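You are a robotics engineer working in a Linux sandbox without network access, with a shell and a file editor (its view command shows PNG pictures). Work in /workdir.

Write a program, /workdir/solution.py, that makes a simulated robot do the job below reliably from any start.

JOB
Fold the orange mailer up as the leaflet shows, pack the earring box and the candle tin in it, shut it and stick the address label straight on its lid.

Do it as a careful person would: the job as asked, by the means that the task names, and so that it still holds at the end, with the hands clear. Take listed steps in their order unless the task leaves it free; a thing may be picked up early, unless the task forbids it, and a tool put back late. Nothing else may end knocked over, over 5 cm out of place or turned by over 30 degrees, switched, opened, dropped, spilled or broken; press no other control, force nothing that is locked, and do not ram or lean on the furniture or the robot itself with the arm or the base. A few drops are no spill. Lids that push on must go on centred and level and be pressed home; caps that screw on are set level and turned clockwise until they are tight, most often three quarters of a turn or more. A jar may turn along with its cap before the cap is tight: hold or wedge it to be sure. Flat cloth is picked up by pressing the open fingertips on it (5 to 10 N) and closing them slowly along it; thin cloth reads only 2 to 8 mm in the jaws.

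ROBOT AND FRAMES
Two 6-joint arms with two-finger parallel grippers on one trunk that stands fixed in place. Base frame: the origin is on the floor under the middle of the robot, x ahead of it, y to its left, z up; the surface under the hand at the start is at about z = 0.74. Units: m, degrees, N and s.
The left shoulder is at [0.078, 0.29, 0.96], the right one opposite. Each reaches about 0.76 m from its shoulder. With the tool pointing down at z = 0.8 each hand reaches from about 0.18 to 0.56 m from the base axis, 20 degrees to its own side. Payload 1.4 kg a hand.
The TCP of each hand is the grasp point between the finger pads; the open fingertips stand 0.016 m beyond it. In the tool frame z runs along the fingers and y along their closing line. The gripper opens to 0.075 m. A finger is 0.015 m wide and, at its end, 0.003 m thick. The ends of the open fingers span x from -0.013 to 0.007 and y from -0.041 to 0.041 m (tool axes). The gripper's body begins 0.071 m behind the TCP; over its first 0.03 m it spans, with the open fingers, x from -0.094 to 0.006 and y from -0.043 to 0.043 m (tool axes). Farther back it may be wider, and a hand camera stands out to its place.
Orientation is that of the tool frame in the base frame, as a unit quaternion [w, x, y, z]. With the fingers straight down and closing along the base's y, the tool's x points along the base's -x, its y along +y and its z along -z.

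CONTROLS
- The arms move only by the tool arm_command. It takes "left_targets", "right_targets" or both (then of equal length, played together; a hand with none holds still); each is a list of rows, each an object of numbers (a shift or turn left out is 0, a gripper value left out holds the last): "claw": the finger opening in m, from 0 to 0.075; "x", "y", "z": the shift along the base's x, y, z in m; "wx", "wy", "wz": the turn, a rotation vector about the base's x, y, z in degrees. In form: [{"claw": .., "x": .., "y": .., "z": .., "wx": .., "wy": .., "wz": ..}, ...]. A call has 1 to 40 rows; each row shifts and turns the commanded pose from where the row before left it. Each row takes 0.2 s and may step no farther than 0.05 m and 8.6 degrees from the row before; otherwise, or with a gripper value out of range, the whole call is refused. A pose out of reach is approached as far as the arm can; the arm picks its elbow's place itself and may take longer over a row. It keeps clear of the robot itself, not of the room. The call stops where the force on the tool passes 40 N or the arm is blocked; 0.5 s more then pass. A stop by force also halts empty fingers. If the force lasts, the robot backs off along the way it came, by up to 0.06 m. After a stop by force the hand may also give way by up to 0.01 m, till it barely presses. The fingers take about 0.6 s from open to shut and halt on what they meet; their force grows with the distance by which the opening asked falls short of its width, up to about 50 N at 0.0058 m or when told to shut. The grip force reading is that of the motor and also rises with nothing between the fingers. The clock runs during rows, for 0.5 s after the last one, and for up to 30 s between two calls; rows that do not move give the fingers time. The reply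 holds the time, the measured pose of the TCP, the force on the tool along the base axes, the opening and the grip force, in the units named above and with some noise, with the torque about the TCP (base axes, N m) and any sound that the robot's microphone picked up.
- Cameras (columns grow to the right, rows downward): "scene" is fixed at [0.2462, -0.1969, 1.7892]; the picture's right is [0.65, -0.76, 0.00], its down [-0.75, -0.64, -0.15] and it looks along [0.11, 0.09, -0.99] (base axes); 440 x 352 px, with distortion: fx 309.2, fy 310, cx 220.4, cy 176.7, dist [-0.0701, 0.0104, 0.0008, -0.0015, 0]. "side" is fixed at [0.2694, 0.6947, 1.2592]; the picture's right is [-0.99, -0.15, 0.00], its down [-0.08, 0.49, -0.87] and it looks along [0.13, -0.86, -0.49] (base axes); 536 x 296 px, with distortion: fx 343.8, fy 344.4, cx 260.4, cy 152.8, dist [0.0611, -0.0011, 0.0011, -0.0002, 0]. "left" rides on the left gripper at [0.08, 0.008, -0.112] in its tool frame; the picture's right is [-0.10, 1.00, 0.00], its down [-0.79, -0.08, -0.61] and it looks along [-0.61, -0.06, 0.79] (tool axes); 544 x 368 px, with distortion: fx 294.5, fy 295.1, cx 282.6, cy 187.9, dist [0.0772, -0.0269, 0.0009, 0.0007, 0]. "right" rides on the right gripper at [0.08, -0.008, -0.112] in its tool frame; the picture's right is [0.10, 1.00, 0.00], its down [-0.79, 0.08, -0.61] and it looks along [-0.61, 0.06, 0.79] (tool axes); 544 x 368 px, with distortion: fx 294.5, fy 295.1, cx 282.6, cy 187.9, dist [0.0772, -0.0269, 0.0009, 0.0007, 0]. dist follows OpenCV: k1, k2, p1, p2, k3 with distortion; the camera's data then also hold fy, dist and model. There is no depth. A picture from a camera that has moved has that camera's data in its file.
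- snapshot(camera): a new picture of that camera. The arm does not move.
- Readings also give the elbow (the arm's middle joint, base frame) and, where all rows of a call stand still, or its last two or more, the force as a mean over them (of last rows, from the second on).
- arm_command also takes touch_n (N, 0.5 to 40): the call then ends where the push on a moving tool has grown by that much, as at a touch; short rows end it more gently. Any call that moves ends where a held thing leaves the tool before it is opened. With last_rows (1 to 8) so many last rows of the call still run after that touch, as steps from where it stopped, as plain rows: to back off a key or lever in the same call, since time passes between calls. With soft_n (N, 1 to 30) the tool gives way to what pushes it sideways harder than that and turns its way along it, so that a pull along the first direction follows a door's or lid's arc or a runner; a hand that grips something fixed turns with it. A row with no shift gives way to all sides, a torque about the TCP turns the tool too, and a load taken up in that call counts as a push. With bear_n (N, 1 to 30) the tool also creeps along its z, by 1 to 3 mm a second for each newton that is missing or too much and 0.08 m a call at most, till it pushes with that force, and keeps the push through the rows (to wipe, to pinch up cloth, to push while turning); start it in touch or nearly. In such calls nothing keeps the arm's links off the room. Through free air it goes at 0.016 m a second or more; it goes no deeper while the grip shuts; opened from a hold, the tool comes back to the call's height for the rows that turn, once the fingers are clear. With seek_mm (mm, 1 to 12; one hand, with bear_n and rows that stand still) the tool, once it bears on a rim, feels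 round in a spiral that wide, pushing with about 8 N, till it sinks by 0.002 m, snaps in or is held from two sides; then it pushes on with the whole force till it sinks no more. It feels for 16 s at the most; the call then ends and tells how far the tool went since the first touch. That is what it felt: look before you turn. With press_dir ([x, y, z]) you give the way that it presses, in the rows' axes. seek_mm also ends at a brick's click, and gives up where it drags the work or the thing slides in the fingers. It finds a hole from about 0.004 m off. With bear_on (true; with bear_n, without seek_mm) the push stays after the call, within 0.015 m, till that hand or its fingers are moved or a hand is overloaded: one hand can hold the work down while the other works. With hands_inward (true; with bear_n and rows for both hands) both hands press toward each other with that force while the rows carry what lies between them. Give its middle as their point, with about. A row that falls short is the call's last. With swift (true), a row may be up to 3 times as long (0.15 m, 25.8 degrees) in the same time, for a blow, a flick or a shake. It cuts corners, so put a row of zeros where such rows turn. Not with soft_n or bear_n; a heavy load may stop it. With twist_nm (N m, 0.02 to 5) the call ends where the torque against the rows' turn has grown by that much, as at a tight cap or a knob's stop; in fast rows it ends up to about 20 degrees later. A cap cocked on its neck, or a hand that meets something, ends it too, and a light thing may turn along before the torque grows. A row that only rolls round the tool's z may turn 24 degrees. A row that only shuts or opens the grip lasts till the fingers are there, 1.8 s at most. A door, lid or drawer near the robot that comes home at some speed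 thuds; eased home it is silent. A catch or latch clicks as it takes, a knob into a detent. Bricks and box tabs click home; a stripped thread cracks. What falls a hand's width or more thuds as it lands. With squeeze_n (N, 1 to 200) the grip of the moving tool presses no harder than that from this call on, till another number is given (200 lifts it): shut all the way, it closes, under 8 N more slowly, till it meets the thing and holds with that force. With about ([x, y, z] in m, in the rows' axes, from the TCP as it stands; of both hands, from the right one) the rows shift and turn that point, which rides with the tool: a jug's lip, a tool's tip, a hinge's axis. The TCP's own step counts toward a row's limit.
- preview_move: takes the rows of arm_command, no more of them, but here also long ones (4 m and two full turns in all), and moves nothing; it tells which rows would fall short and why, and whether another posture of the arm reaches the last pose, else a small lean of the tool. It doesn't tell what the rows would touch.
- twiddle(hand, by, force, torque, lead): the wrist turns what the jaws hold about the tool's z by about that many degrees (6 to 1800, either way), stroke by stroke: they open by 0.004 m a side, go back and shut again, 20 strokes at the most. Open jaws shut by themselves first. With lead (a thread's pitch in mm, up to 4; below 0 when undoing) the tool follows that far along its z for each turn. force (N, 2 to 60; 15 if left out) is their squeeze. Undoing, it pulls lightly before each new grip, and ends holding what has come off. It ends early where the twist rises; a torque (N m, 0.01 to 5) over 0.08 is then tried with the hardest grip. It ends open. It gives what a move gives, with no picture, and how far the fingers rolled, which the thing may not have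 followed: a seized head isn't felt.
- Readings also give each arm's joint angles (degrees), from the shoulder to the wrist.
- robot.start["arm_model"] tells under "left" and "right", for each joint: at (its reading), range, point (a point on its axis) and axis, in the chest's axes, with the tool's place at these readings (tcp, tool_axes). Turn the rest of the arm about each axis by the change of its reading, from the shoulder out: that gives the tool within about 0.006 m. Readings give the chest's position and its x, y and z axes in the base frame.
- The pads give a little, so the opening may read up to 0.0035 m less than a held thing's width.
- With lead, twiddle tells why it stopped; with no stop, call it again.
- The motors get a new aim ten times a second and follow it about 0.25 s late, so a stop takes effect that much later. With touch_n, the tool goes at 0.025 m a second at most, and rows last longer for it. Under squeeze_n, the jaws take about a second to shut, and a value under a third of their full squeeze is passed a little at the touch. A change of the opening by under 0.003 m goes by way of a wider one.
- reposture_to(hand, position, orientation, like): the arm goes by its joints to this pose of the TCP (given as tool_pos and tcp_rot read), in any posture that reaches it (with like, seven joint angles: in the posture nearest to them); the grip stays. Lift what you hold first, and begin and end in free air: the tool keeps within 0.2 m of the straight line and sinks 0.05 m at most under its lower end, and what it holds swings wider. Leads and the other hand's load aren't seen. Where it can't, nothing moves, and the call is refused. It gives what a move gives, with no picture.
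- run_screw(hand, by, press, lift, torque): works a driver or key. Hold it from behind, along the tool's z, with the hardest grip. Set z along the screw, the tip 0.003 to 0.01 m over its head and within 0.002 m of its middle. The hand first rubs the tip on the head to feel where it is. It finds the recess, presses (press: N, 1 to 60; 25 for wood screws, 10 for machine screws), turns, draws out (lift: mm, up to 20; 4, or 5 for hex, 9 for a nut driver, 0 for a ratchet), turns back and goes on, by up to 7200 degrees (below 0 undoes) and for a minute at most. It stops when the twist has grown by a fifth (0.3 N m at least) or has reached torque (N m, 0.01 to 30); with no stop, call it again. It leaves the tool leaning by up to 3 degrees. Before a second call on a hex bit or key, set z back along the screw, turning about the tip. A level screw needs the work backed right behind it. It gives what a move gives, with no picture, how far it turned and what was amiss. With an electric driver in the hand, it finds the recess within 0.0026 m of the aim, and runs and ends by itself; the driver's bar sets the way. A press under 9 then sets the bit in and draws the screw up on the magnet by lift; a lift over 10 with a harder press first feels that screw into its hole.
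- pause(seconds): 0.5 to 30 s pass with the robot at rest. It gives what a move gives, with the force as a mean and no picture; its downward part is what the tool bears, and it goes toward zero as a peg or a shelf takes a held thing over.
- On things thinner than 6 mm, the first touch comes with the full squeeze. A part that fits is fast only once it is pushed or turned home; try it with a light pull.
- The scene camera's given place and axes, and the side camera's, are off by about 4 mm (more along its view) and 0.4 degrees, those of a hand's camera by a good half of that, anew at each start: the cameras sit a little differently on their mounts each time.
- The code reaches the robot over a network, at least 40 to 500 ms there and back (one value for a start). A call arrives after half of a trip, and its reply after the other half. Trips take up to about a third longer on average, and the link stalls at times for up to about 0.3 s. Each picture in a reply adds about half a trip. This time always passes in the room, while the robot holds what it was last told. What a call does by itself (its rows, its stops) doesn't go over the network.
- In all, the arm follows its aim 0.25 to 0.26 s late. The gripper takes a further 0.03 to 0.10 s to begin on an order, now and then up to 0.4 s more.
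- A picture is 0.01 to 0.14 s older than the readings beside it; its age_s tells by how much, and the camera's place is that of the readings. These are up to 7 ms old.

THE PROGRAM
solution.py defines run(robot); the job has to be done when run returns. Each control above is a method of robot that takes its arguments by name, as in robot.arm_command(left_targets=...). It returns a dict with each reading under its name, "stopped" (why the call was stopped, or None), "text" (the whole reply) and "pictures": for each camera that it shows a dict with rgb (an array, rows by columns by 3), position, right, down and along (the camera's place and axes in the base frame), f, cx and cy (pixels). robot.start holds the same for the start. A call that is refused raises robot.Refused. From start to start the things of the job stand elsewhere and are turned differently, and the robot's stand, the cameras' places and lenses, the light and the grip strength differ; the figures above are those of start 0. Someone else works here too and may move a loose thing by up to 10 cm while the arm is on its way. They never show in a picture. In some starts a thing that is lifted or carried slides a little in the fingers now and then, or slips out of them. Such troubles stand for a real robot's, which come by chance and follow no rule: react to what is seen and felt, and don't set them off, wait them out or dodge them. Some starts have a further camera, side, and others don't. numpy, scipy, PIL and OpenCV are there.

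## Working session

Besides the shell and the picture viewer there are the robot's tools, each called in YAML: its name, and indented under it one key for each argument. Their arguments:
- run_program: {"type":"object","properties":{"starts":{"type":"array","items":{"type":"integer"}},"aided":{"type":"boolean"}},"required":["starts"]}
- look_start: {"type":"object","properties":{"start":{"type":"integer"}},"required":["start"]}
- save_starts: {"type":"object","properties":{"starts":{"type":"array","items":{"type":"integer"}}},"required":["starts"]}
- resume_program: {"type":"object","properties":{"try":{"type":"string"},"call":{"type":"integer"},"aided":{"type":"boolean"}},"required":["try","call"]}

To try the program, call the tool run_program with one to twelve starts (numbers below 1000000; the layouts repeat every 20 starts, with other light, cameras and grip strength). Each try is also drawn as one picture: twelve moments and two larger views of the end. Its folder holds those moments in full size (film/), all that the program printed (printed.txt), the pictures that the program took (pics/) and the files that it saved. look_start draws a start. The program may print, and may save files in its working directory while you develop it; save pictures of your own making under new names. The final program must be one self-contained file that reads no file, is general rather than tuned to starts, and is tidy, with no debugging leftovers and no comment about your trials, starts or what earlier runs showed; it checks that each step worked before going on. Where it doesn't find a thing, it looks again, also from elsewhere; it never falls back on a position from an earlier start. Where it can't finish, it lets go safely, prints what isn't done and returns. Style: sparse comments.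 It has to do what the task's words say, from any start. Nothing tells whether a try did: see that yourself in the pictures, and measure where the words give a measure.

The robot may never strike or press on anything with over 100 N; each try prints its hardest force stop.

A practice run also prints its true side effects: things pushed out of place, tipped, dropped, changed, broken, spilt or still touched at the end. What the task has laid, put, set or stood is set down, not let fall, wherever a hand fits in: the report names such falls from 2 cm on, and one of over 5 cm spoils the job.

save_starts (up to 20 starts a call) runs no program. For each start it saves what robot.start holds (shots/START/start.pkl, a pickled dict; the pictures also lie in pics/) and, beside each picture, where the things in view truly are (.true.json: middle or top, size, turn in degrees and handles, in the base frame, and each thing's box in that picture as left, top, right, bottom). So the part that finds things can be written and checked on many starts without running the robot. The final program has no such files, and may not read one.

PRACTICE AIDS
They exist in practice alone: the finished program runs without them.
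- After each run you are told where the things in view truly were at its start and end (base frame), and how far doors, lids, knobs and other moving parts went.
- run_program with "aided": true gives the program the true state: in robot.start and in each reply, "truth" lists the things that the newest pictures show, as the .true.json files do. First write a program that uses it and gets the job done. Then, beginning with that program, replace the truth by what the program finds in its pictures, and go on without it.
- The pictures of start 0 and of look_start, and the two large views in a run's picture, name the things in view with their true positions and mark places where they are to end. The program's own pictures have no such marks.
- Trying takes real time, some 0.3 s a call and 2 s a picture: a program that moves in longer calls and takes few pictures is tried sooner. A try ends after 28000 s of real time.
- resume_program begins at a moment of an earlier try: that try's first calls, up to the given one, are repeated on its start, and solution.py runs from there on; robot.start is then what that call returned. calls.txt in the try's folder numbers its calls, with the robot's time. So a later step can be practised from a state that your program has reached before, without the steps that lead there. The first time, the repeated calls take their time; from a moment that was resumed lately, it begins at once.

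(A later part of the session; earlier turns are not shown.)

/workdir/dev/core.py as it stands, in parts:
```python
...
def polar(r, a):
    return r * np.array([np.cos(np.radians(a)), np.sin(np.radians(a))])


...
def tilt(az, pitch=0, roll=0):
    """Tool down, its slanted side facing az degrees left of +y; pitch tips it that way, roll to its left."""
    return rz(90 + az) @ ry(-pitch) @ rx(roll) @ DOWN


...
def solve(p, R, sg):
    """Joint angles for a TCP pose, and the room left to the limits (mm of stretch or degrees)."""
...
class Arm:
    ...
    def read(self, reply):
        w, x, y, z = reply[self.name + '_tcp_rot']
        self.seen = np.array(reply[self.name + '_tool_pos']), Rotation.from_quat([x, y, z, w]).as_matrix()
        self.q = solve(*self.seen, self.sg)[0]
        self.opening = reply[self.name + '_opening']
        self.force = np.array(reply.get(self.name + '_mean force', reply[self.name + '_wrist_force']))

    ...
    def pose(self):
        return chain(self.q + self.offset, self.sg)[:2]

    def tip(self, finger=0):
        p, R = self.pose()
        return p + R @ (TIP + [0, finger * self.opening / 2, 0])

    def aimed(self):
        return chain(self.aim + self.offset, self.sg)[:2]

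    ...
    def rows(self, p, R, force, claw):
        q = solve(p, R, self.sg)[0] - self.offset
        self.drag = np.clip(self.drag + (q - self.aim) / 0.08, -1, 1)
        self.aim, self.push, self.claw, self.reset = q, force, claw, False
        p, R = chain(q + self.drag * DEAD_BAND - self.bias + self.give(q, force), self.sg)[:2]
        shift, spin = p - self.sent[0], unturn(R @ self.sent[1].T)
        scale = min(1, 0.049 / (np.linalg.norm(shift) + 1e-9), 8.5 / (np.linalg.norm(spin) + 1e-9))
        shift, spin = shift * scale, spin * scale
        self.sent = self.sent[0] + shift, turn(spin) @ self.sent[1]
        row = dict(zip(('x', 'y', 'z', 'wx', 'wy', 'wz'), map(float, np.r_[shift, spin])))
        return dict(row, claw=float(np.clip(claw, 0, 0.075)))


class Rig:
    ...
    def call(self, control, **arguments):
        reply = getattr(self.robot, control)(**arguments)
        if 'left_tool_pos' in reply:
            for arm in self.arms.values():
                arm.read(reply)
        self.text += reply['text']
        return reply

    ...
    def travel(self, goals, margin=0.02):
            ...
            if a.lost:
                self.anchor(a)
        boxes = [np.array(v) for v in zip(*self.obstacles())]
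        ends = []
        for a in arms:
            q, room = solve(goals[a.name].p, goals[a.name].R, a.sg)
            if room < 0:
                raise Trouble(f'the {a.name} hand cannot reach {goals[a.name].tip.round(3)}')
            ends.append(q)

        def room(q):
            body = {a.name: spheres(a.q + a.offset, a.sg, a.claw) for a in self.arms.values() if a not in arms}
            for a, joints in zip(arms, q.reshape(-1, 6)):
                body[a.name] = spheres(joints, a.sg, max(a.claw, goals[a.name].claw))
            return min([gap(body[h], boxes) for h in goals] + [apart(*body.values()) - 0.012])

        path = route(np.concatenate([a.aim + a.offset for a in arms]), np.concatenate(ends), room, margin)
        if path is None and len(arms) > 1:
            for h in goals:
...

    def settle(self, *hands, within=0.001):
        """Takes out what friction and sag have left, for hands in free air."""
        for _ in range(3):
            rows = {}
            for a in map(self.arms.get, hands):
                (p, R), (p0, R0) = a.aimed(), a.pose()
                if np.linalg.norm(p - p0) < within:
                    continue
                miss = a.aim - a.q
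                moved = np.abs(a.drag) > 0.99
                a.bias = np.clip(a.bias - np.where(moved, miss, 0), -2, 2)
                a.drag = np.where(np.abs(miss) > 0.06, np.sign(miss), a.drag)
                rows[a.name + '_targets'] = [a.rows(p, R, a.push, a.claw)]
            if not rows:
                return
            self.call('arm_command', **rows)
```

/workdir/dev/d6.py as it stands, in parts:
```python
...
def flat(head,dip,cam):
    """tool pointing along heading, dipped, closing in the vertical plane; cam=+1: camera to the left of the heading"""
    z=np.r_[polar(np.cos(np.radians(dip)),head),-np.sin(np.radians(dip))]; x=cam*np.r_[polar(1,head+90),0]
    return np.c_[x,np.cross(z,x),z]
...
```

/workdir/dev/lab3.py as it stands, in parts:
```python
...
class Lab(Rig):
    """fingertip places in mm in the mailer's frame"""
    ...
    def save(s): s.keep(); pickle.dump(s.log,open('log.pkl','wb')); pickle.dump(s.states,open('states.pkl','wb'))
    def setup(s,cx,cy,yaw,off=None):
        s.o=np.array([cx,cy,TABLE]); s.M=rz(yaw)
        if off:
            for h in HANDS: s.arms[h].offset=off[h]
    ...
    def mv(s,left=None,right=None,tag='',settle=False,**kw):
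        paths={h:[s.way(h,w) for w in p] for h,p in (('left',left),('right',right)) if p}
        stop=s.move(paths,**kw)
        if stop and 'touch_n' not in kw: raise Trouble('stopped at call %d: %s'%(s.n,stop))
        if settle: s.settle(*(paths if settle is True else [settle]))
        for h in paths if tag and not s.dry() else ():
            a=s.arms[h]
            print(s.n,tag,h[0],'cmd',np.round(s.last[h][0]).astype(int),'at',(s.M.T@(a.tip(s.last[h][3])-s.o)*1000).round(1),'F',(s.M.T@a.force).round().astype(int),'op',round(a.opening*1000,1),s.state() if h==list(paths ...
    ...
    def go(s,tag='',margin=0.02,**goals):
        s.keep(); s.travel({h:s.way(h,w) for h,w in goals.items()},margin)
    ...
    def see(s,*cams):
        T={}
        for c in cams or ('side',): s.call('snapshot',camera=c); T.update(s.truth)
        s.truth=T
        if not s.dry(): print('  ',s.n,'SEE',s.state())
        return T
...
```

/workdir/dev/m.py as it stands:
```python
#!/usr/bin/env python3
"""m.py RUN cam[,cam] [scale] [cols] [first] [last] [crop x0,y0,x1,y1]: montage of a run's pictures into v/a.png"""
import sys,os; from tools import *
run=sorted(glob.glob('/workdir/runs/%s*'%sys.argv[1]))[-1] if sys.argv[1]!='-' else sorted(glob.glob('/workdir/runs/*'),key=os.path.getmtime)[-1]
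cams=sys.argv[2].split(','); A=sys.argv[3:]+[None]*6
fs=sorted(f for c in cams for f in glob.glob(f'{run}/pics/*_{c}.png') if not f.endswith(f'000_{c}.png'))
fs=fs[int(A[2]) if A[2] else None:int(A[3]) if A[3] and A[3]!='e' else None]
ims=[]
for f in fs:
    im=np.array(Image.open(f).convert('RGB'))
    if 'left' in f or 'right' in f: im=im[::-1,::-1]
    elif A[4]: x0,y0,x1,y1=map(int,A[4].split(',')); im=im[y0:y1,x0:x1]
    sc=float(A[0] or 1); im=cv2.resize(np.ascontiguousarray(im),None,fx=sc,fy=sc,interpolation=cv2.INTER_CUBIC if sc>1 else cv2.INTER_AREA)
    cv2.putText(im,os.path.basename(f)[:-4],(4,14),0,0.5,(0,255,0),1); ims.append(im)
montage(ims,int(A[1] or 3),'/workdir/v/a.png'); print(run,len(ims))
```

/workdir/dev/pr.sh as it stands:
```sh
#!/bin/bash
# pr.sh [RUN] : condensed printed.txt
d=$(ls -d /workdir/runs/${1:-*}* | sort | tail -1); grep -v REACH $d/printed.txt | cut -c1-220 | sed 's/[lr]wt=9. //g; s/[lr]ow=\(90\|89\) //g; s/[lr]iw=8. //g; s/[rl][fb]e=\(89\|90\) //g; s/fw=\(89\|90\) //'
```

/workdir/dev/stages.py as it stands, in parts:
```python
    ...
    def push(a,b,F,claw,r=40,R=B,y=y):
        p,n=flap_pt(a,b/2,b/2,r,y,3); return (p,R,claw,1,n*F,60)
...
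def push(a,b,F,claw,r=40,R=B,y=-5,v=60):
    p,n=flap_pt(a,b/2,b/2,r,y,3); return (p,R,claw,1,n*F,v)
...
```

View /workdir/v/a.png

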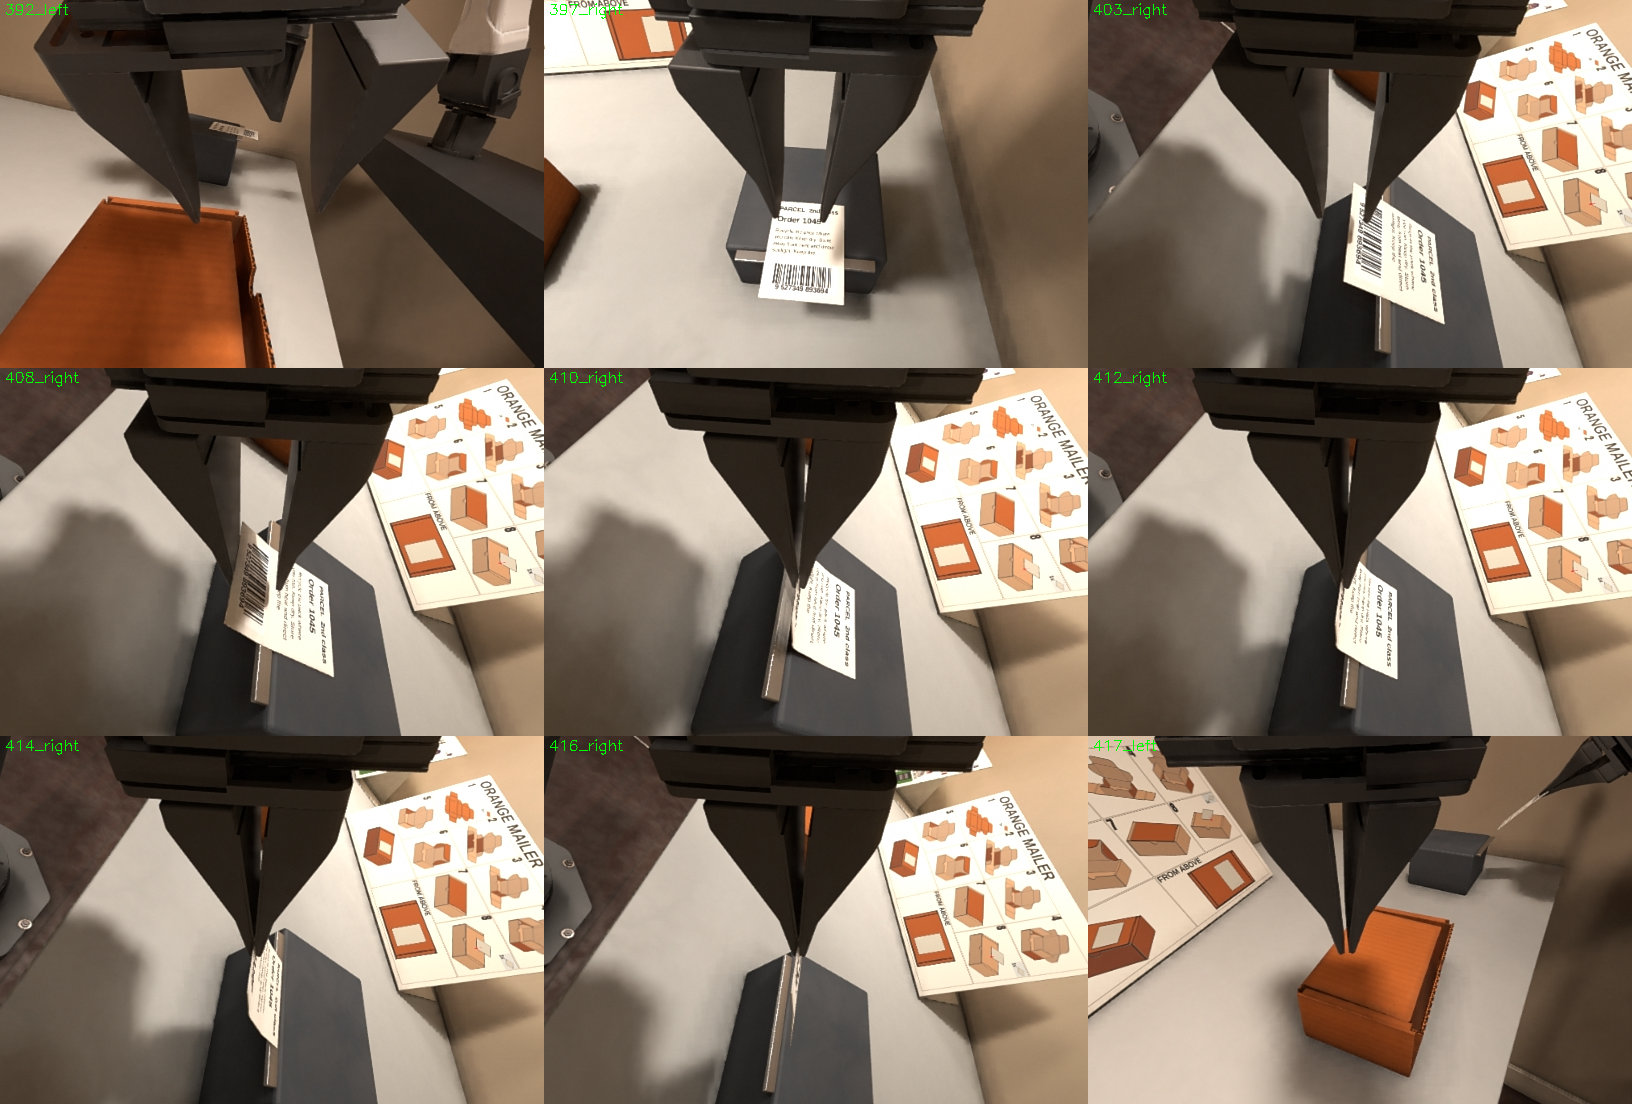

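```bash
cd /workdir/dev
cat > t10.py <<'E'
from lab3 import *
st=pickle.load(open('/workdir/runs/051_start17/states.pkl','rb')); log=pickle.load(open('/workdir/runs/051_start17/log.pkl','rb'))
for n in sorted(st):
    if n<340: continue
    a=pickle.loads(st[n])['arms']['right']; qs=solve(*a.sent,-1)[0]
    print(n,'aim',a.aim.round(1),'sent-aim',(qs-a.aim).round(2),'q-aim',(a.q-a.aim).round(2),'bias',a.bias.round(2),'drag',a.drag.round(1))
for i,(c,r,q,o) in enumerate(log):
    if c!='snapshot' and i>5: print(337+i,c,r.get('right_joint angles'),q['right'].round(2),[l for l in r['text'].split('\n') if not l.startswith(('left_','right_','chest','truth'))][:4])
E
python t10.py | cut -c1-260; grep -n "" ../runs/051_start17/calls.txt | tail -26 | cut -c1-150
```

```text
340 aim [-3.  18.7 98.7 61.1 91.  -3.7] sent-aim [-0.25  0.5  -0.75  0.32  0.6  -0.22] q-aim [-0.29 -0.23  0.48 -0.12  0.76 -0.16] bias [-0.02  0.25  0.29  0.1  -0.18 -0.2 ] drag [-1.  1. -1.  1.  1. -1.]
341 aim [  5.6 -31.4 169.9  -1.9  92.8 -85.8] sent-aim [ 0.29 -1.    0.17 -0.52  0.6  -0.22] q-aim [-0.13 -0.32 -0.09 -0.2   0.53  0.2 ] bias [-0.02  0.25  0.29  0.1  -0.18 -0.2 ] drag [ 1. -1.  1. -1.  1. -1.]
345 aim [  5.4 -11.5 172.1 -24.   92.6 -86. ] sent-aim [ 1.14 -1.95 -0.74  1.09  0.79  1.07] q-aim [ 0.64 -0.96 -0.02  0.63  0.66  0.5 ] bias [-0.87  1.2   0.28 -0.67 -0.37 -0.65] drag [ 1. -1. -1.  1.  1.  1.]
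346 aim [  5.4 -11.5 172.1 -24.   92.6 -86. ] sent-aim [ 1.14 -1.95 -0.74  1.09  0.79  1.07] q-aim [ 0.64 -0.96 -0.02  0.63  0.66  0.5 ] bias [-0.87  1.2   0.28 -0.67 -0.37 -0.65] drag [ 1. -1. -1.  1.  1.  1.]
350 aim [  5.   -4.  167.3 -26.8  92.4 -86.2] sent-aim [ 0.46 -1.94  0.05  0.36  1.3  -0.49] q-aim [ 0.33 -0.74  0.1   0.44  0.67  0.02] bias [-0.19  1.19  0.41  0.06 -0.88  0.07] drag [ 1. -1.  1.  1.  1. -1.]
351 aim [  5.   -4.  167.3 -26.8  92.4 -86.2] sent-aim [ 0.46 -1.94  0.05  0.36  1.3  -0.49] q-aim [ 0.33 -0.74  0.1   0.44  0.67  0.02] bias [-0.19  1.19  0.41  0.06 -0.88  0.07] drag [ 1. -1.  1.  1.  1. -1.]
352 aim [  5.   -4.  167.3 -26.8  92.4 -86.2] sent-aim [ 0.46 -1.94  0.05  0.36  1.3  -0.49] q-aim [ 0.3  -1.8   0.12 -0.95  1.1  -0.71] bias [-0.19  1.19  0.41  0.06 -0.88  0.07] drag [ 1. -1.  1.  1.  1. -1.]
353 aim [  5.   -4.  167.3 -26.8  92.4 -86.2] sent-aim [ 0.46 -1.94  0.05  0.36  1.3  -0.49] q-aim [ 0.3  -1.8   0.12 -0.95  1.1  -0.71] bias [-0.19  1.19  0.41  0.06 -0.88  0.07] drag [ 1. -1.  1.  1.  1. -1.]
354 aim [  5.3 -11.8 170.6 -22.3  92.6 -86. ] sent-aim [ 0.46 -1.94  0.05  0.36  1.3   0.35] q-aim [ 0.35 -0.92 -0.14 -0.78  1.18 -0.23] bias [-0.19  1.19  0.41  0.06 -0.88  0.07] drag [ 1. -1.  1.  1.  1.  1.]
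355 aim [  5.3 -11.8 170.6 -22.3  92.6 -86. ] sent-aim [ 0.46 -1.94  0.05  0.36  1.3   0.35] q-aim [ 0.35 -0.92 -0.14 -0.78  1.18 -0.23] bias [-0.19  1.19  0.41  0.06 -0.88  0.07] drag [ 1. -1.  1.  1.  1.  1.]
356 aim [  5.7 -30.2 172.3  -5.6  92.9 -85.7] sent-aim [ 0.46 -1.94  0.05  0.36  1.3   0.35] q-aim [ 0.05 -1.13 -0.19 -0.52  1.05 -0.31] bias [-0.19  1.19  0.41  0.06 -0.88  0.07] drag [ 1. -1.  1.  1.  1.  1.]
357 aim [  5.7 -30.2 172.3  -5.6  92.9 -85.7] sent-aim [ 0.46 -1.94  0.05  0.36  1.3   0.35] q-aim [ 0.05 -1.13 -0.19 -0.52  1.05 -0.31] bias [-0.19  1.19  0.41  0.06 -0.88  0.07] drag [ 1. -1.  1.  1.  1.  1.]
358 aim [  5.7 -42.1 163.   15.7  92.9 -85.7] sent-aim [ 0.46 -1.94 -0.87  0.36  1.3   0.35] q-aim [-0.12 -2.34  0.25  0.46  1.03 -0.12] bias [-0.19  1.19  0.41  0.06 -0.88  0.07] drag [ 1. -1. -1.  1.  1.  1.]
359 aim [  5.7 -42.1 163.   15.7  92.9 -85.7] sent-aim [ 0.46 -1.94 -0.87  0.36  1.3   0.35] q-aim [-0.12 -2.34  0.25  0.46  1.03 -0.12] bias [-0.19  1.19  0.41  0.06 -0.88  0.07] drag [ 1. -1. -1.  1.  1.  1.]
360 aim [  5.7 -42.1 163.   15.7  92.9 -85.7] sent-aim [ 0.46 -1.94 -0.87  0.36  1.3   0.35] q-aim [-0.12 -2.34  0.25  0.46  1.03 -0.12] bias [-0.19  1.19  0.41  0.06 -0.88  0.07] drag [ 1. -1. -1.  1.  1.  1.]
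361 aim [  5.7 -42.1 163.   15.7  92.9 -85.7] sent-aim [ 0.46 -1.94 -0.87  0.36  1.3   0.35] q-aim [-0.12 -2.34  0.25  0.46  1.03 -0.12] bias [-0.19  1.19  0.41  0.06 -0.88  0.07] drag [ 1. -1. -1.  1.  1.  1.]
343 arm_command [5.5, -12.4, 0.0, 171.9, -23.3, 92.3, -85.6] [  5.48 -12.31 171.98 -23.49  92.24 -85.59] ['t: 621.8', "right joints allow a turn about the tool's z of: [220.0, -10.0]"]
344 arm_command [4.7, -10.3, 0.0, 172.3, -24.9, 92.6, -86.6] [  4.68 -10.33 172.28 -24.79  92.54 -86.66] ['t: 622.7', "right joints allow a turn about the tool's z of: [220.0, -10.0]"]
345 arm_command [5.9, -12.5, 0.0, 172.1, -23.4, 93.2, -85.5] [  6.   -12.46 172.03 -23.41  93.28 -85.49] ['t: 623.6', "right joints allow a turn about the tool's z of: [220.0, -20.0]"]
347 arm_command [5.4, -4.0, 0.0, 167.5, -26.7, 92.4, -85.8] [  5.51  -3.82 167.47 -26.79  92.45 -85.81] ['t: 625.2', "right joints allow a turn about the tool's z of: [220.0, -30.0]"]
348 arm_command [5.4, -4.6, 0.0, 167.1, -25.8, 92.5, -85.9] [  5.37  -4.54 167.19 -26.02  92.44 -85.95] ['t: 626.2', "right joints allow a turn about the tool's z of: [220.0, -30.0]"]
349 arm_command [4.9, -3.6, 0.0, 167.4, -27.0, 91.7, -86.2] [  4.93  -3.52 167.34 -26.89  91.79 -86.21] ['t: 627.0', "right joints allow a turn about the tool's z of: [220.0, -30.0]"]
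350 arm_command [5.4, -4.7, 0.0, 167.4, -26.4, 93.1, -86.2] [  5.37  -4.7  167.39 -26.37  93.07 -86.21] ['t: 628.0', "right joints allow a turn about the tool's z of: [220.0, -30.0]"]
352 arm_command [5.4, -5.8, 0.0, 167.3, -27.7, 93.5, -86.9] [  5.34  -5.75 167.41 -27.76  93.49 -86.94] ['t: 630.0', "right joints allow a turn about the tool's z of: [220.0, -30.0]"]
354 arm_command [5.6, -12.8, 0.0, 170.5, -23.0, 93.7, -86.3] [  5.64 -12.77 170.49 -23.04  93.74 -86.27] ['t: 631.9', "right joints allow a turn about the tool's z of: [220.0, -20.0]"]
356 arm_command [5.7, -31.2, 0.0, 172.1, -6.2, 93.8, -86.1] [  5.78 -31.33 172.14  -6.12  93.9  -86.02] ['t: 633.8', "right joints allow a turn about the tool's z of: [220.0, -10.0]"]
358 arm_command [5.6, -44.3, 0.0, 163.2, 16.0, 93.9, -85.8] [  5.6  -44.47 163.22  16.15  93.89 -85.83] ['t: 635.6', "right joints allow a turn about the tool's z of: [220.0, -30.0]"]
336:336 612.8 s snapshot
337:337 613.0 s snapshot
338:338 614.6 s arm_command
339:339 616.1 s arm_command
340:340 616.2 s snapshot
341:341 619.7 s arm_command
342:342 621.0 s arm_command
343:343 621.8 s arm_command
344:344 622.7 s arm_command
345:345 623.6 s arm_command
346:346 623.7 s snapshot
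347:347 625.2 s arm_command
348:348 626.2 s arm_command
349:349 627.0 s arm_command
350:350 628.0 s arm_command
351:351 628.2 s snapshot
352:352 630.0 s arm_command
353:353 630.2 s snapshot
354:354 631.9 s arm_command
355:355 632.0 s snapshot
356:356 633.8 s arm_command
357:357 634.0 s snapshot
358:358 635.6 s arm_command
359:359 635.8 s snapshot
360:360 635.9 s snapshot
361:361 636.1 s snapshot
```

```bash
cd /workdir/dev; cat > t11.py <<'E'
from lab3 import *
import os
rows=[]; idle=[]
for d in sorted(glob.glob('/workdir/runs/0[345]*')):
    if not os.path.exists(d+'/states.pkl'): continue
    st=pickle.load(open(d+'/states.pkl','rb')); log=pickle.load(open(d+'/log.pkl','rb')); n0=max(st)-len(log)
    T={n0+i+1:r.get('t') for i,(c,r,q,o) in enumerate(log)}
    prev={}
    for n in sorted(st):
        if n<=n0 or T.get(n) is None: continue
        S=pickle.loads(st[n])
        for h,a in S['arms'].items():
            qs=solve(*a.sent,a.sg)[0]; free=not a.push.any() and a.claw>0.001 and a.tip()[2]>0.83
            if h in prev and np.abs(prev[h][0]-qs).max()<1e-6:
                if free: idle.append((T[n]-prev[h][2],*(prev[h][1]-qs),*(a.q-prev[h][1])))
            elif free: rows.append((a.sg,*a.q,*(a.q-qs),*a.drag))
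            prev[h]=(qs,a.q.copy(),T[n]) if not(h in prev and np.abs(prev[h][0]-qs).max()<1e-6) else prev[h]
I=np.array(idle); R=np.array(rows); print(len(I),len(R))
for lo,hi in ((0,2),(2,5),(5,15),(15,200)):
    k=(I[:,0]>lo)&(I[:,0]<=hi); print(lo,hi,k.sum(),[round(float(np.polyfit(I[k,1+j],I[k,7+j],1)[0]),2) for j in range(6)],np.abs(I[k,7:]).mean(0).round(2))
for sg in (1,-1):
  for j in range(6):
    k=(R[:,0]==sg)&(np.abs(R[:,13+j])>.99); e=R[k,7+j]; d=R[k,13+j]
    print(sg,j,k.sum(),'+: %.2f sd %.2f  -: %.2f sd %.2f'%(np.median(e[d>0]),e[d>0].std(),np.median(e[d<0]),e[d<0].std()))
np.save('/tmp/R.npy',R)
E
python t11.py
```

```text
189 92
0 2 22 [-0.17, -0.01, 0.01, 0.0, -0.03, -0.27] [0.03 0.03 0.06 0.1  0.05 0.1 ]
2 5 30 [-0.08, -0.05, -0.01, 0.01, 0.04, 0.04] [0.03 0.06 0.09 0.08 0.02 0.04]
5 15 64 [-0.13, -0.05, 0.0, 0.01, 0.02, -0.07] [0.05 0.08 0.16 0.09 0.05 0.08]
15 200 73 [-0.15, -0.15, -0.26, -0.03, -0.13, -0.27] [0.14 0.16 0.24 0.08 0.07 0.1 ]
1 0 37 +: -0.27 sd 0.11  -: 0.18 sd 0.12
1 1 38 +: -0.60 sd 0.28  -: 0.87 sd 0.34
1 2 37 +: -0.56 sd 0.49  -: 0.28 sd 0.36
1 3 38 +: -0.30 sd 0.49  -: 0.61 sd 0.57
1 4 35 +: -0.42 sd 0.19  -: 0.40 sd 0.26
1 5 37 +: -0.07 sd 0.34  -: 0.63 sd 0.34
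-1 0 43 +: -0.41 sd 0.16  -: 0.05 sd 0.19
-1 1 41 +: -0.69 sd 0.67  -: 0.69 sd 0.58
-1 2 43 +: 0.02 sd 1.81  -: 1.23 sd 1.08
-1 3 43 +: -0.78 sd 1.70  -: 0.16 sd 0.63
-1 4 42 +: -0.36 sd 0.77  -: 0.35 sd 0.20
-1 5 43 +: -0.69 sd 0.36  -: 0.29 sd 0.40
```

```bash
cd /workdir; python - <<'E'
s=open('dev/core.py').read()
a=s.index("    def settle(self")
s=s[:a]+'''    def settle(self, *hands, within=0.0012):
        """Takes out what friction and sag have left, for hands in free air."""
        for _ in range(2):
            rows = {}
            for a in map(self.arms.get, hands):
                p, R = a.aimed()
                if np.linalg.norm(p - a.pose()[0]) < within:
                    continue
                miss = a.aim - a.q
                way = np.where(np.abs(a.drag) > 0.99, a.drag, np.sign(miss))
                a.bias = np.clip(a.bias - np.where(way == a.drag, miss, 0), -1.5, 1.5)
                # a joint that has overshot goes back and comes again from the same side
                a.drag = np.where(miss * way < -0.08, -1.3 * way, way)
                rows[a.name + '_targets'] = [a.rows(p, R, a.push, a.claw) for _ in range(2)]
                a.drag = way
                rows[a.name + '_targets'] += [a.rows(p, R, a.push, a.claw) for _ in range(2)]
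            if not rows:
                return
            self.call('arm_command', **rows)
'''
s=s.replace("""        self.drag = np.clip(self.drag + (q - self.aim) / 0.08, -1, 1)
""","""        if np.abs(q - self.aim).max() > 1e-4:
            self.drag = np.clip(self.drag + (q - self.aim) / 0.08, -1, 1)
""")
s=s.replace("""            ends.append(q)
""","""            ends.append(q)
            a.bias *= 1 - min(0.7, np.abs(q - a.aim - a.offset).max() / 60)
""")
open('dev/core.py','w').write(s)
E
cat > solution.py <<'E'
import sys; sys.path.insert(0,'/workdir/dev')
from stages import *
from d6 import flat
def lab(L,*c):
    T=L.see(*c); t=T.get('address label')
    if t: print('   label',(L.M.T@(np.array(t['centre'])-L.o)*1000).round(),t['yaw'],t['tilt'],t['foot_top_z'])
def run(robot):
    L=Lab(robot,'051',361)
    try:
        L.setup(0.389,0.007,-79)
        for a in L.arms.values(): a.bias*=0
        G=flat(90,48,-1); far=np.array([39,60]); x=10
        P=tilt(-90,30,0)
        L.go(left=((-75,25,110),P,2,0))
        tip=lambda a,r=64:(x,*(far+polar(r,180-a)))
        L.mv(right=[((330,0,170),G,0,0,N,120),((x,-5,150),),(np.add(tip(48),(0,0,10)),N,N,N,N,60)],settle=True,tag='over',carrying=True); lab(L,'left')
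        L.mv(right=[(tip(46,63),N,N,N,N,20)],tag='touch'); lab(L,'left')
        L.mv(right=[(tip(a,62),N,N,N,N,30) for a in (36,26)],tag='26'); lab(L,'left')
        L.mv(right=[(tip(a,63),N,N,N,N,30) for a in (16,6)],tag='6'); lab(L,'left')
        L.mv(left=[((x-5,27,75),N,N,N,N,80),((x-5,27,60),N,N,N,N,30),(N,N,N,N,(0,0,-6),40)],hold=2,tag='press'); lab(L,'left')
        L.mv(right=[(tip(6,63),N,0.0+12)],hold=3,tag='open'); lab(L,'left')
        L.mv(right=[((x,-42,66),N,N,N,N,20)],tag='back'); lab(L,'left')
        L.mv(right=[((x,-70,72),N,N,N,N,40),((x+40,-80,120),N,N,N,N,100)],tag='off'); lab(L,'left')
        L.mv(left=[((x-5,27,62),N,N,N,N,60),((-40,10,100),N,N,N,N,100)],tag='off'); lab(L,'left')
    finally: L.save()
E
cd dev; python dry.py | grep -v label
```

```text
line 16 ARMS 9
line 21 ARMS 9
line 22 ARMS 8
dry ok: 26 s robot, 0 s cpu
```

```bash
cd /workdir; sed -i 's/P=tilt(-90,30,0)/P=tilt(-100,38,0)/' solution.py; cd dev; python dry.py | grep -v label
```

```text
dry ok: 26 s robot, 0 s cpu
```

resume_program:
  try: "051_start17"
  call: 361
  aided: true

```text
start 17: the program ran to its end; ended at 662 s after 20 calls; force stops 0; side effects: none; picture: runs/052_start17/film.png
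truly, at the start (base frame, m): orange mailer middle [0.376, -0.01, 0.741], turned -97.0 degrees; earring box middle [0.351, 0.301, 0.748], turned -130.0 degrees; orange mailer inside top [0.38, -0.011, 0.743], turned -97.0 degrees; candle tin middle [0.451, 0.268, 0.748], turned -139.0 degrees; address label middle [0.388, -0.325, 0.815], turned -88.0 degrees; orange mailer right front ear middle [0.285, -0.102, 0.741], turned to -0.0 degrees (shut 90.0, open 0.0); orange mailer front wall middle [0.296, 0.0, 0.741], turned to 0.0 degrees (shut 90.0, open 0.0); orange mailer right outer wall middle [0.362, -0.122, 0.741], turned to -0.0 degrees (shut 90.0, open 0.0); orange mailer right wall top middle [0.358, -0.154, 0.741], turned to -0.0 degrees (shut 90.0, open 0.0); orange mailer right inner wall middle [0.354, -0.185, 0.741], turned to -0.0 degrees (shut 90.0, open 0.0); orange mailer left inner wall middle [0.398, 0.165, 0.741], turned to -0.0 degrees (shut 90.0, open 0.0); orange mailer left wall top middle [0.394, 0.134, 0.741], turned to -0.0 degrees (shut 90.0, open 0.0); orange mailer left front ear middle [0.31, 0.101, 0.741], turned to -0.0 degrees (shut 90.0, open 0.0); orange mailer left outer wall middle [0.39, 0.102, 0.741], turned to -0.0 degrees (shut 90.0, open 0.0); orange mailer right back ear middle [0.442, -0.121, 0.741], turned to 0.0 degrees (shut 90.0, open 0.0); orange mailer back wall middle [0.456, -0.02, 0.741], turned to -0.0 degrees (shut 90.0, open 0.0)
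truly, at the end (base frame, m): orange mailer middle [0.389, 0.007, 0.741], turned -79.0 degrees; earring box middle [0.353, 0.376, 0.748], turned -129.0 degrees; address label middle [0.394, -0.01, 0.799], turned -79.0 degrees; orange mailer left wall top middle [0.374, 0.086, 0.799], turned to 91.7 degrees (shut 90.0, open 0.0); orange mailer lid middle [0.393, 0.008, 0.797], turned to 95.5 degrees (shut 90.0, open 0.0); orange mailer left lid wing middle [0.381, 0.077, 0.776], turned to 94.8 degrees (shut 90.0, open 0.0); orange mailer left inner wall middle [0.375, 0.082, 0.771], turned to 87.6 degrees (shut 90.0, open 0.0); orange mailer left outer wall middle [0.374, 0.089, 0.771], turned to 89.5 degrees (shut 90.0, open 0.0); orange mailer left back ear middle [0.404, 0.091, 0.77], turned to 89.4 degrees (shut 90.0, open 0.0); orange mailer left front ear middle [0.343, 0.08, 0.771], turned to 89.4 degrees (shut 90.0, open 0.0); orange mailer back wall middle [0.441, 0.016, 0.771], turned to 87.1 degrees (shut 90.0, open 0.0); orange mailer tuck flap middle [0.343, -0.002, 0.77], turned to 83.4 degrees (shut 90.0, open 0.0); orange mailer front wall middle [0.335, -0.003, 0.77], turned to 83.8 degrees (shut 90.0, open 0.0); orange mailer right wall top middle [0.404, -0.072, 0.8], turned to 90.2 degrees (shut 90.0, open 0.0); orange mailer right front ear middle [0.372, -0.078, 0.771], turned to 89.4 degrees (shut 90.0, open 0.0); orange mailer right lid wing middle [0.406, -0.059, 0.777], turned to 102.7 degrees (shut 90.0, open 0.0)
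truly, parts that move: orange mailer right front ear turns from 90 (shut) to 0 (open) degrees: -0 at the start, -0 to 89.4 on the way, 89.4 at the end; orange mailer front wall turns from 90 (shut) to 0 (open) degrees: 0 at the start, 0 to 83.8 on the way, 83.8 at the end; orange mailer right outer wall turns from 90 (shut) to 0 (open) degrees: -0 at the start, -0 to 89.5 on the way, 89.5 at the end; orange mailer right wall top turns from 90 (shut) to 0 (open) degrees: -0 at the start, -0 to 90.2 on the way, 90.2 at the end; orange mailer right inner wall turns from 90 (shut) to 0 (open) degrees: -0 at the start, -0 to 89.1 on the way, 89.1 at the end; orange mailer left inner wall turns from 90 (shut) to 0 (open) degrees: -0 at the start, -0 to 87.6 on the way, 87.6 at the end; orange mailer left wall top turns from 90 (shut) to 0 (open) degrees: -0 at the start, -0 to 91.7 on the way, 91.7 at the end; orange mailer left front ear turns from 90 (shut) to 0 (open) degrees: -0 at the start, -0 to 89.4 on the way, 89.4 at the end
e=89 riw=89 rliwi=103 rwt=90 tf=83
   label [14. 16. 88.] -79.0 45 [0.8, 0.855]
368 26 r cmd [ 10 -17  87] at [ 11.  -16.7  86.8] F [0 0 2] op 0.0 | [0 0 1] y+0 t0 fw=84 lbe=89 liw=88 lliwi=95 low=90 lwt=92 li=96 rfe=89 riw=89 rliwi=103 row=90 rwt=90 tf=83
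   369 SEE | [0 0 1] y+0 t0 fw=84 lbe=89 liw=88 lliwi=95 low=90 lwt=92 li=96 rfe=89 riw=89 rliwi=103 row=90 rwt=90 tf=83
   label [16.  9. 78.] -79.0 26 [0.8, 0.836]
370 6 r cmd [ 10 -24  67] at [ 10.6 -22.   67.9] F [0 1 2] op 0.0 | [-1  0  1] y+0 t0 fw=84 lbe=89 liw=88 lliwi=95 low=90 lwt=92 li=96 rfe=89 riw=89 rliwi=103 row=90 rwt=90 tf=83
   371 SEE | [-1  0  1] y+0 t0 fw=84 lbe=89 liw=88 lliwi=95 low=90 lwt=92 li=96 rfe=89 riw=89 rliwi=103 row=90 rwt=90 tf=83
   label [16.  6. 68.] -79.0 2 [0.798, 0.817]
372 press l cmd [ 5 27 60] at [ 3.3 24.6 63.4] F [-3  0 12] op 1.9 | [0 0 1] y+0 t0 bw=87 fw=84 lbe=89 liw=88 lliwi=95 lwt=92 li=96 rfe=89 riw=89 rliwi=103 row=90 rwt=90 tf=83
   373 SEE | [0 0 1] y+0 t0 bw=87 fw=84 lbe=89 liw=88 lliwi=95 lwt=92 li=96 rfe=89 riw=89 rliwi=103 row=90 rwt=90 tf=83
   label [16.  6. 67.] -79.0 3 [0.798, 0.817]
374 open r cmd [ 10 -24  67] at [ 11.7 -23.3  65.7] F [0 0 0] op 12.2 | [0 0 1] y+0 t0 bw=87 fw=84 lbe=89 liw=88 lliwi=95 lwt=92 li=96 rfe=89 riw=89 rliwi=103 row=90 rwt=90 tf=83
   375 SEE | [0 0 1] y+0 t0 bw=87 fw=84 lbe=89 liw=88 lliwi=95 lwt=92 li=96 rfe=89 riw=89 rliwi=103 row=90 rwt=90 tf=83
   label [17.  3. 64.] -79.0 3 [0.798, 0.811]
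376 back r cmd [ 10 -42  66] at [  9.9 -41.1  65.2] F [-1  2 -1] op 12.2 | [0 0 1] y+0 t0 bw=87 fw=84 lbe=89 liw=88 lliwi=95 low=90 lwt=92 li=96 rfe=89 riw=89 rliwi=103 rwt=90 tf=83
   377 SEE | [0 0 1] y+0 t0 bw=87 fw=84 lbe=89 liw=88 lliwi=95 low=90 lwt=92 li=96 rfe=89 riw=89 rliwi=103 rwt=90 tf=83
   label [17.  2. 59.] -79.0 3 [0.798, 0.801]
378 off r cmd [ 50 -80 120] at [ 49.3 -79.2 120.7] F [-3  0  0] op 12.2 | [0 0 1] y+0 t0 bw=87 fw=84 lbe=89 liw=88 lliwi=95 low=90 lwt=92 li=96 riw=89 rliwi=103 row=90 rwt=90 tf=83
   379 SEE | [0 0 1] y+0 t0 bw=87 fw=84 lbe=89 liw=88 lliwi=95 low=90 lwt=92 li=96 riw=89 rliwi=103 row=90 rwt=90 tf=83
   label [18.  2. 59.] -79.0 3 [0.798, 0.801]
380 off l cmd [-40  10 100] at [-39.7   9.7  98.3] F [ 0  0 -1] op 1.8 | [0 0 1] y+0 t0 bw=87 fw=84 lbe=89 liw=88 lliwi=95 low=90 lwt=92 li=96 rfe=89 riw=89 rliwi=103 rwt=90 tf=83
   381 SEE | [0 0 1] y+0 t0 bw=87 fw=84 lbe=89 liw=88 lliwi=95 low=90 lwt=92 li=96 rfe=89 riw=89 rliwi=103 rwt=90 tf=83
   label [18.  2. 59.] -79.0 3 [0.798, 0.801]
```

```bash
cd /workdir; dev/pr.sh | cut -c1-110 | head -12; python dev/m.py - left 1 3 1
```

```text
364 over r cmd [ 10  -4 118] at [ 10.3  -3.6 117. ] F [ 0 -1  0] op 0.0 | [0 0 1] y+0 t0 bw=87 fw=84 li=96 rli
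   365 SEE | [0 0 1] y+0 t0 bw=87 fw=84 lliwi=95 li=96 rliwi=103 tf=83
   label [15. 13. 97.] -79.0 51 [0.807, 0.866]
366 touch r cmd [ 10  -5 105] at [  9.7  -4.5 105.2] F [0 0 1] op 0.0 | [0 0 1] y+0 t0 bw=87 fw=84 lliwi=95 li
   367 SEE | [0 0 1] y+0 t0 bw=87 fw=84 lliwi=95 li=96 rliwi=103 tf=83
   label [14. 16. 88.] -79.0 45 [0.8, 0.855]
368 26 r cmd [ 10 -17  87] at [ 11.  -16.7  86.8] F [0 0 2] op 0.0 | [0 0 1] y+0 t0 fw=84 lliwi=95 li=96 rliwi
   369 SEE | [0 0 1] y+0 t0 fw=84 lliwi=95 li=96 rliwi=103 tf=83
   label [16.  9. 78.] -79.0 26 [0.8, 0.836]
370 6 r cmd [ 10 -24  67] at [ 10.6 -22.   67.9] F [0 1 2] op 0.0 | [-1  0  1] y+0 t0 fw=84 lliwi=95 li=96 rli
   371 SEE | [-1  0  1] y+0 t0 fw=84 lliwi=95 li=96 rliwi=103 tf=83
   label [16.  6. 68.] -79.0 2 [0.798, 0.817]
/workdir/runs/052_start17 8
```

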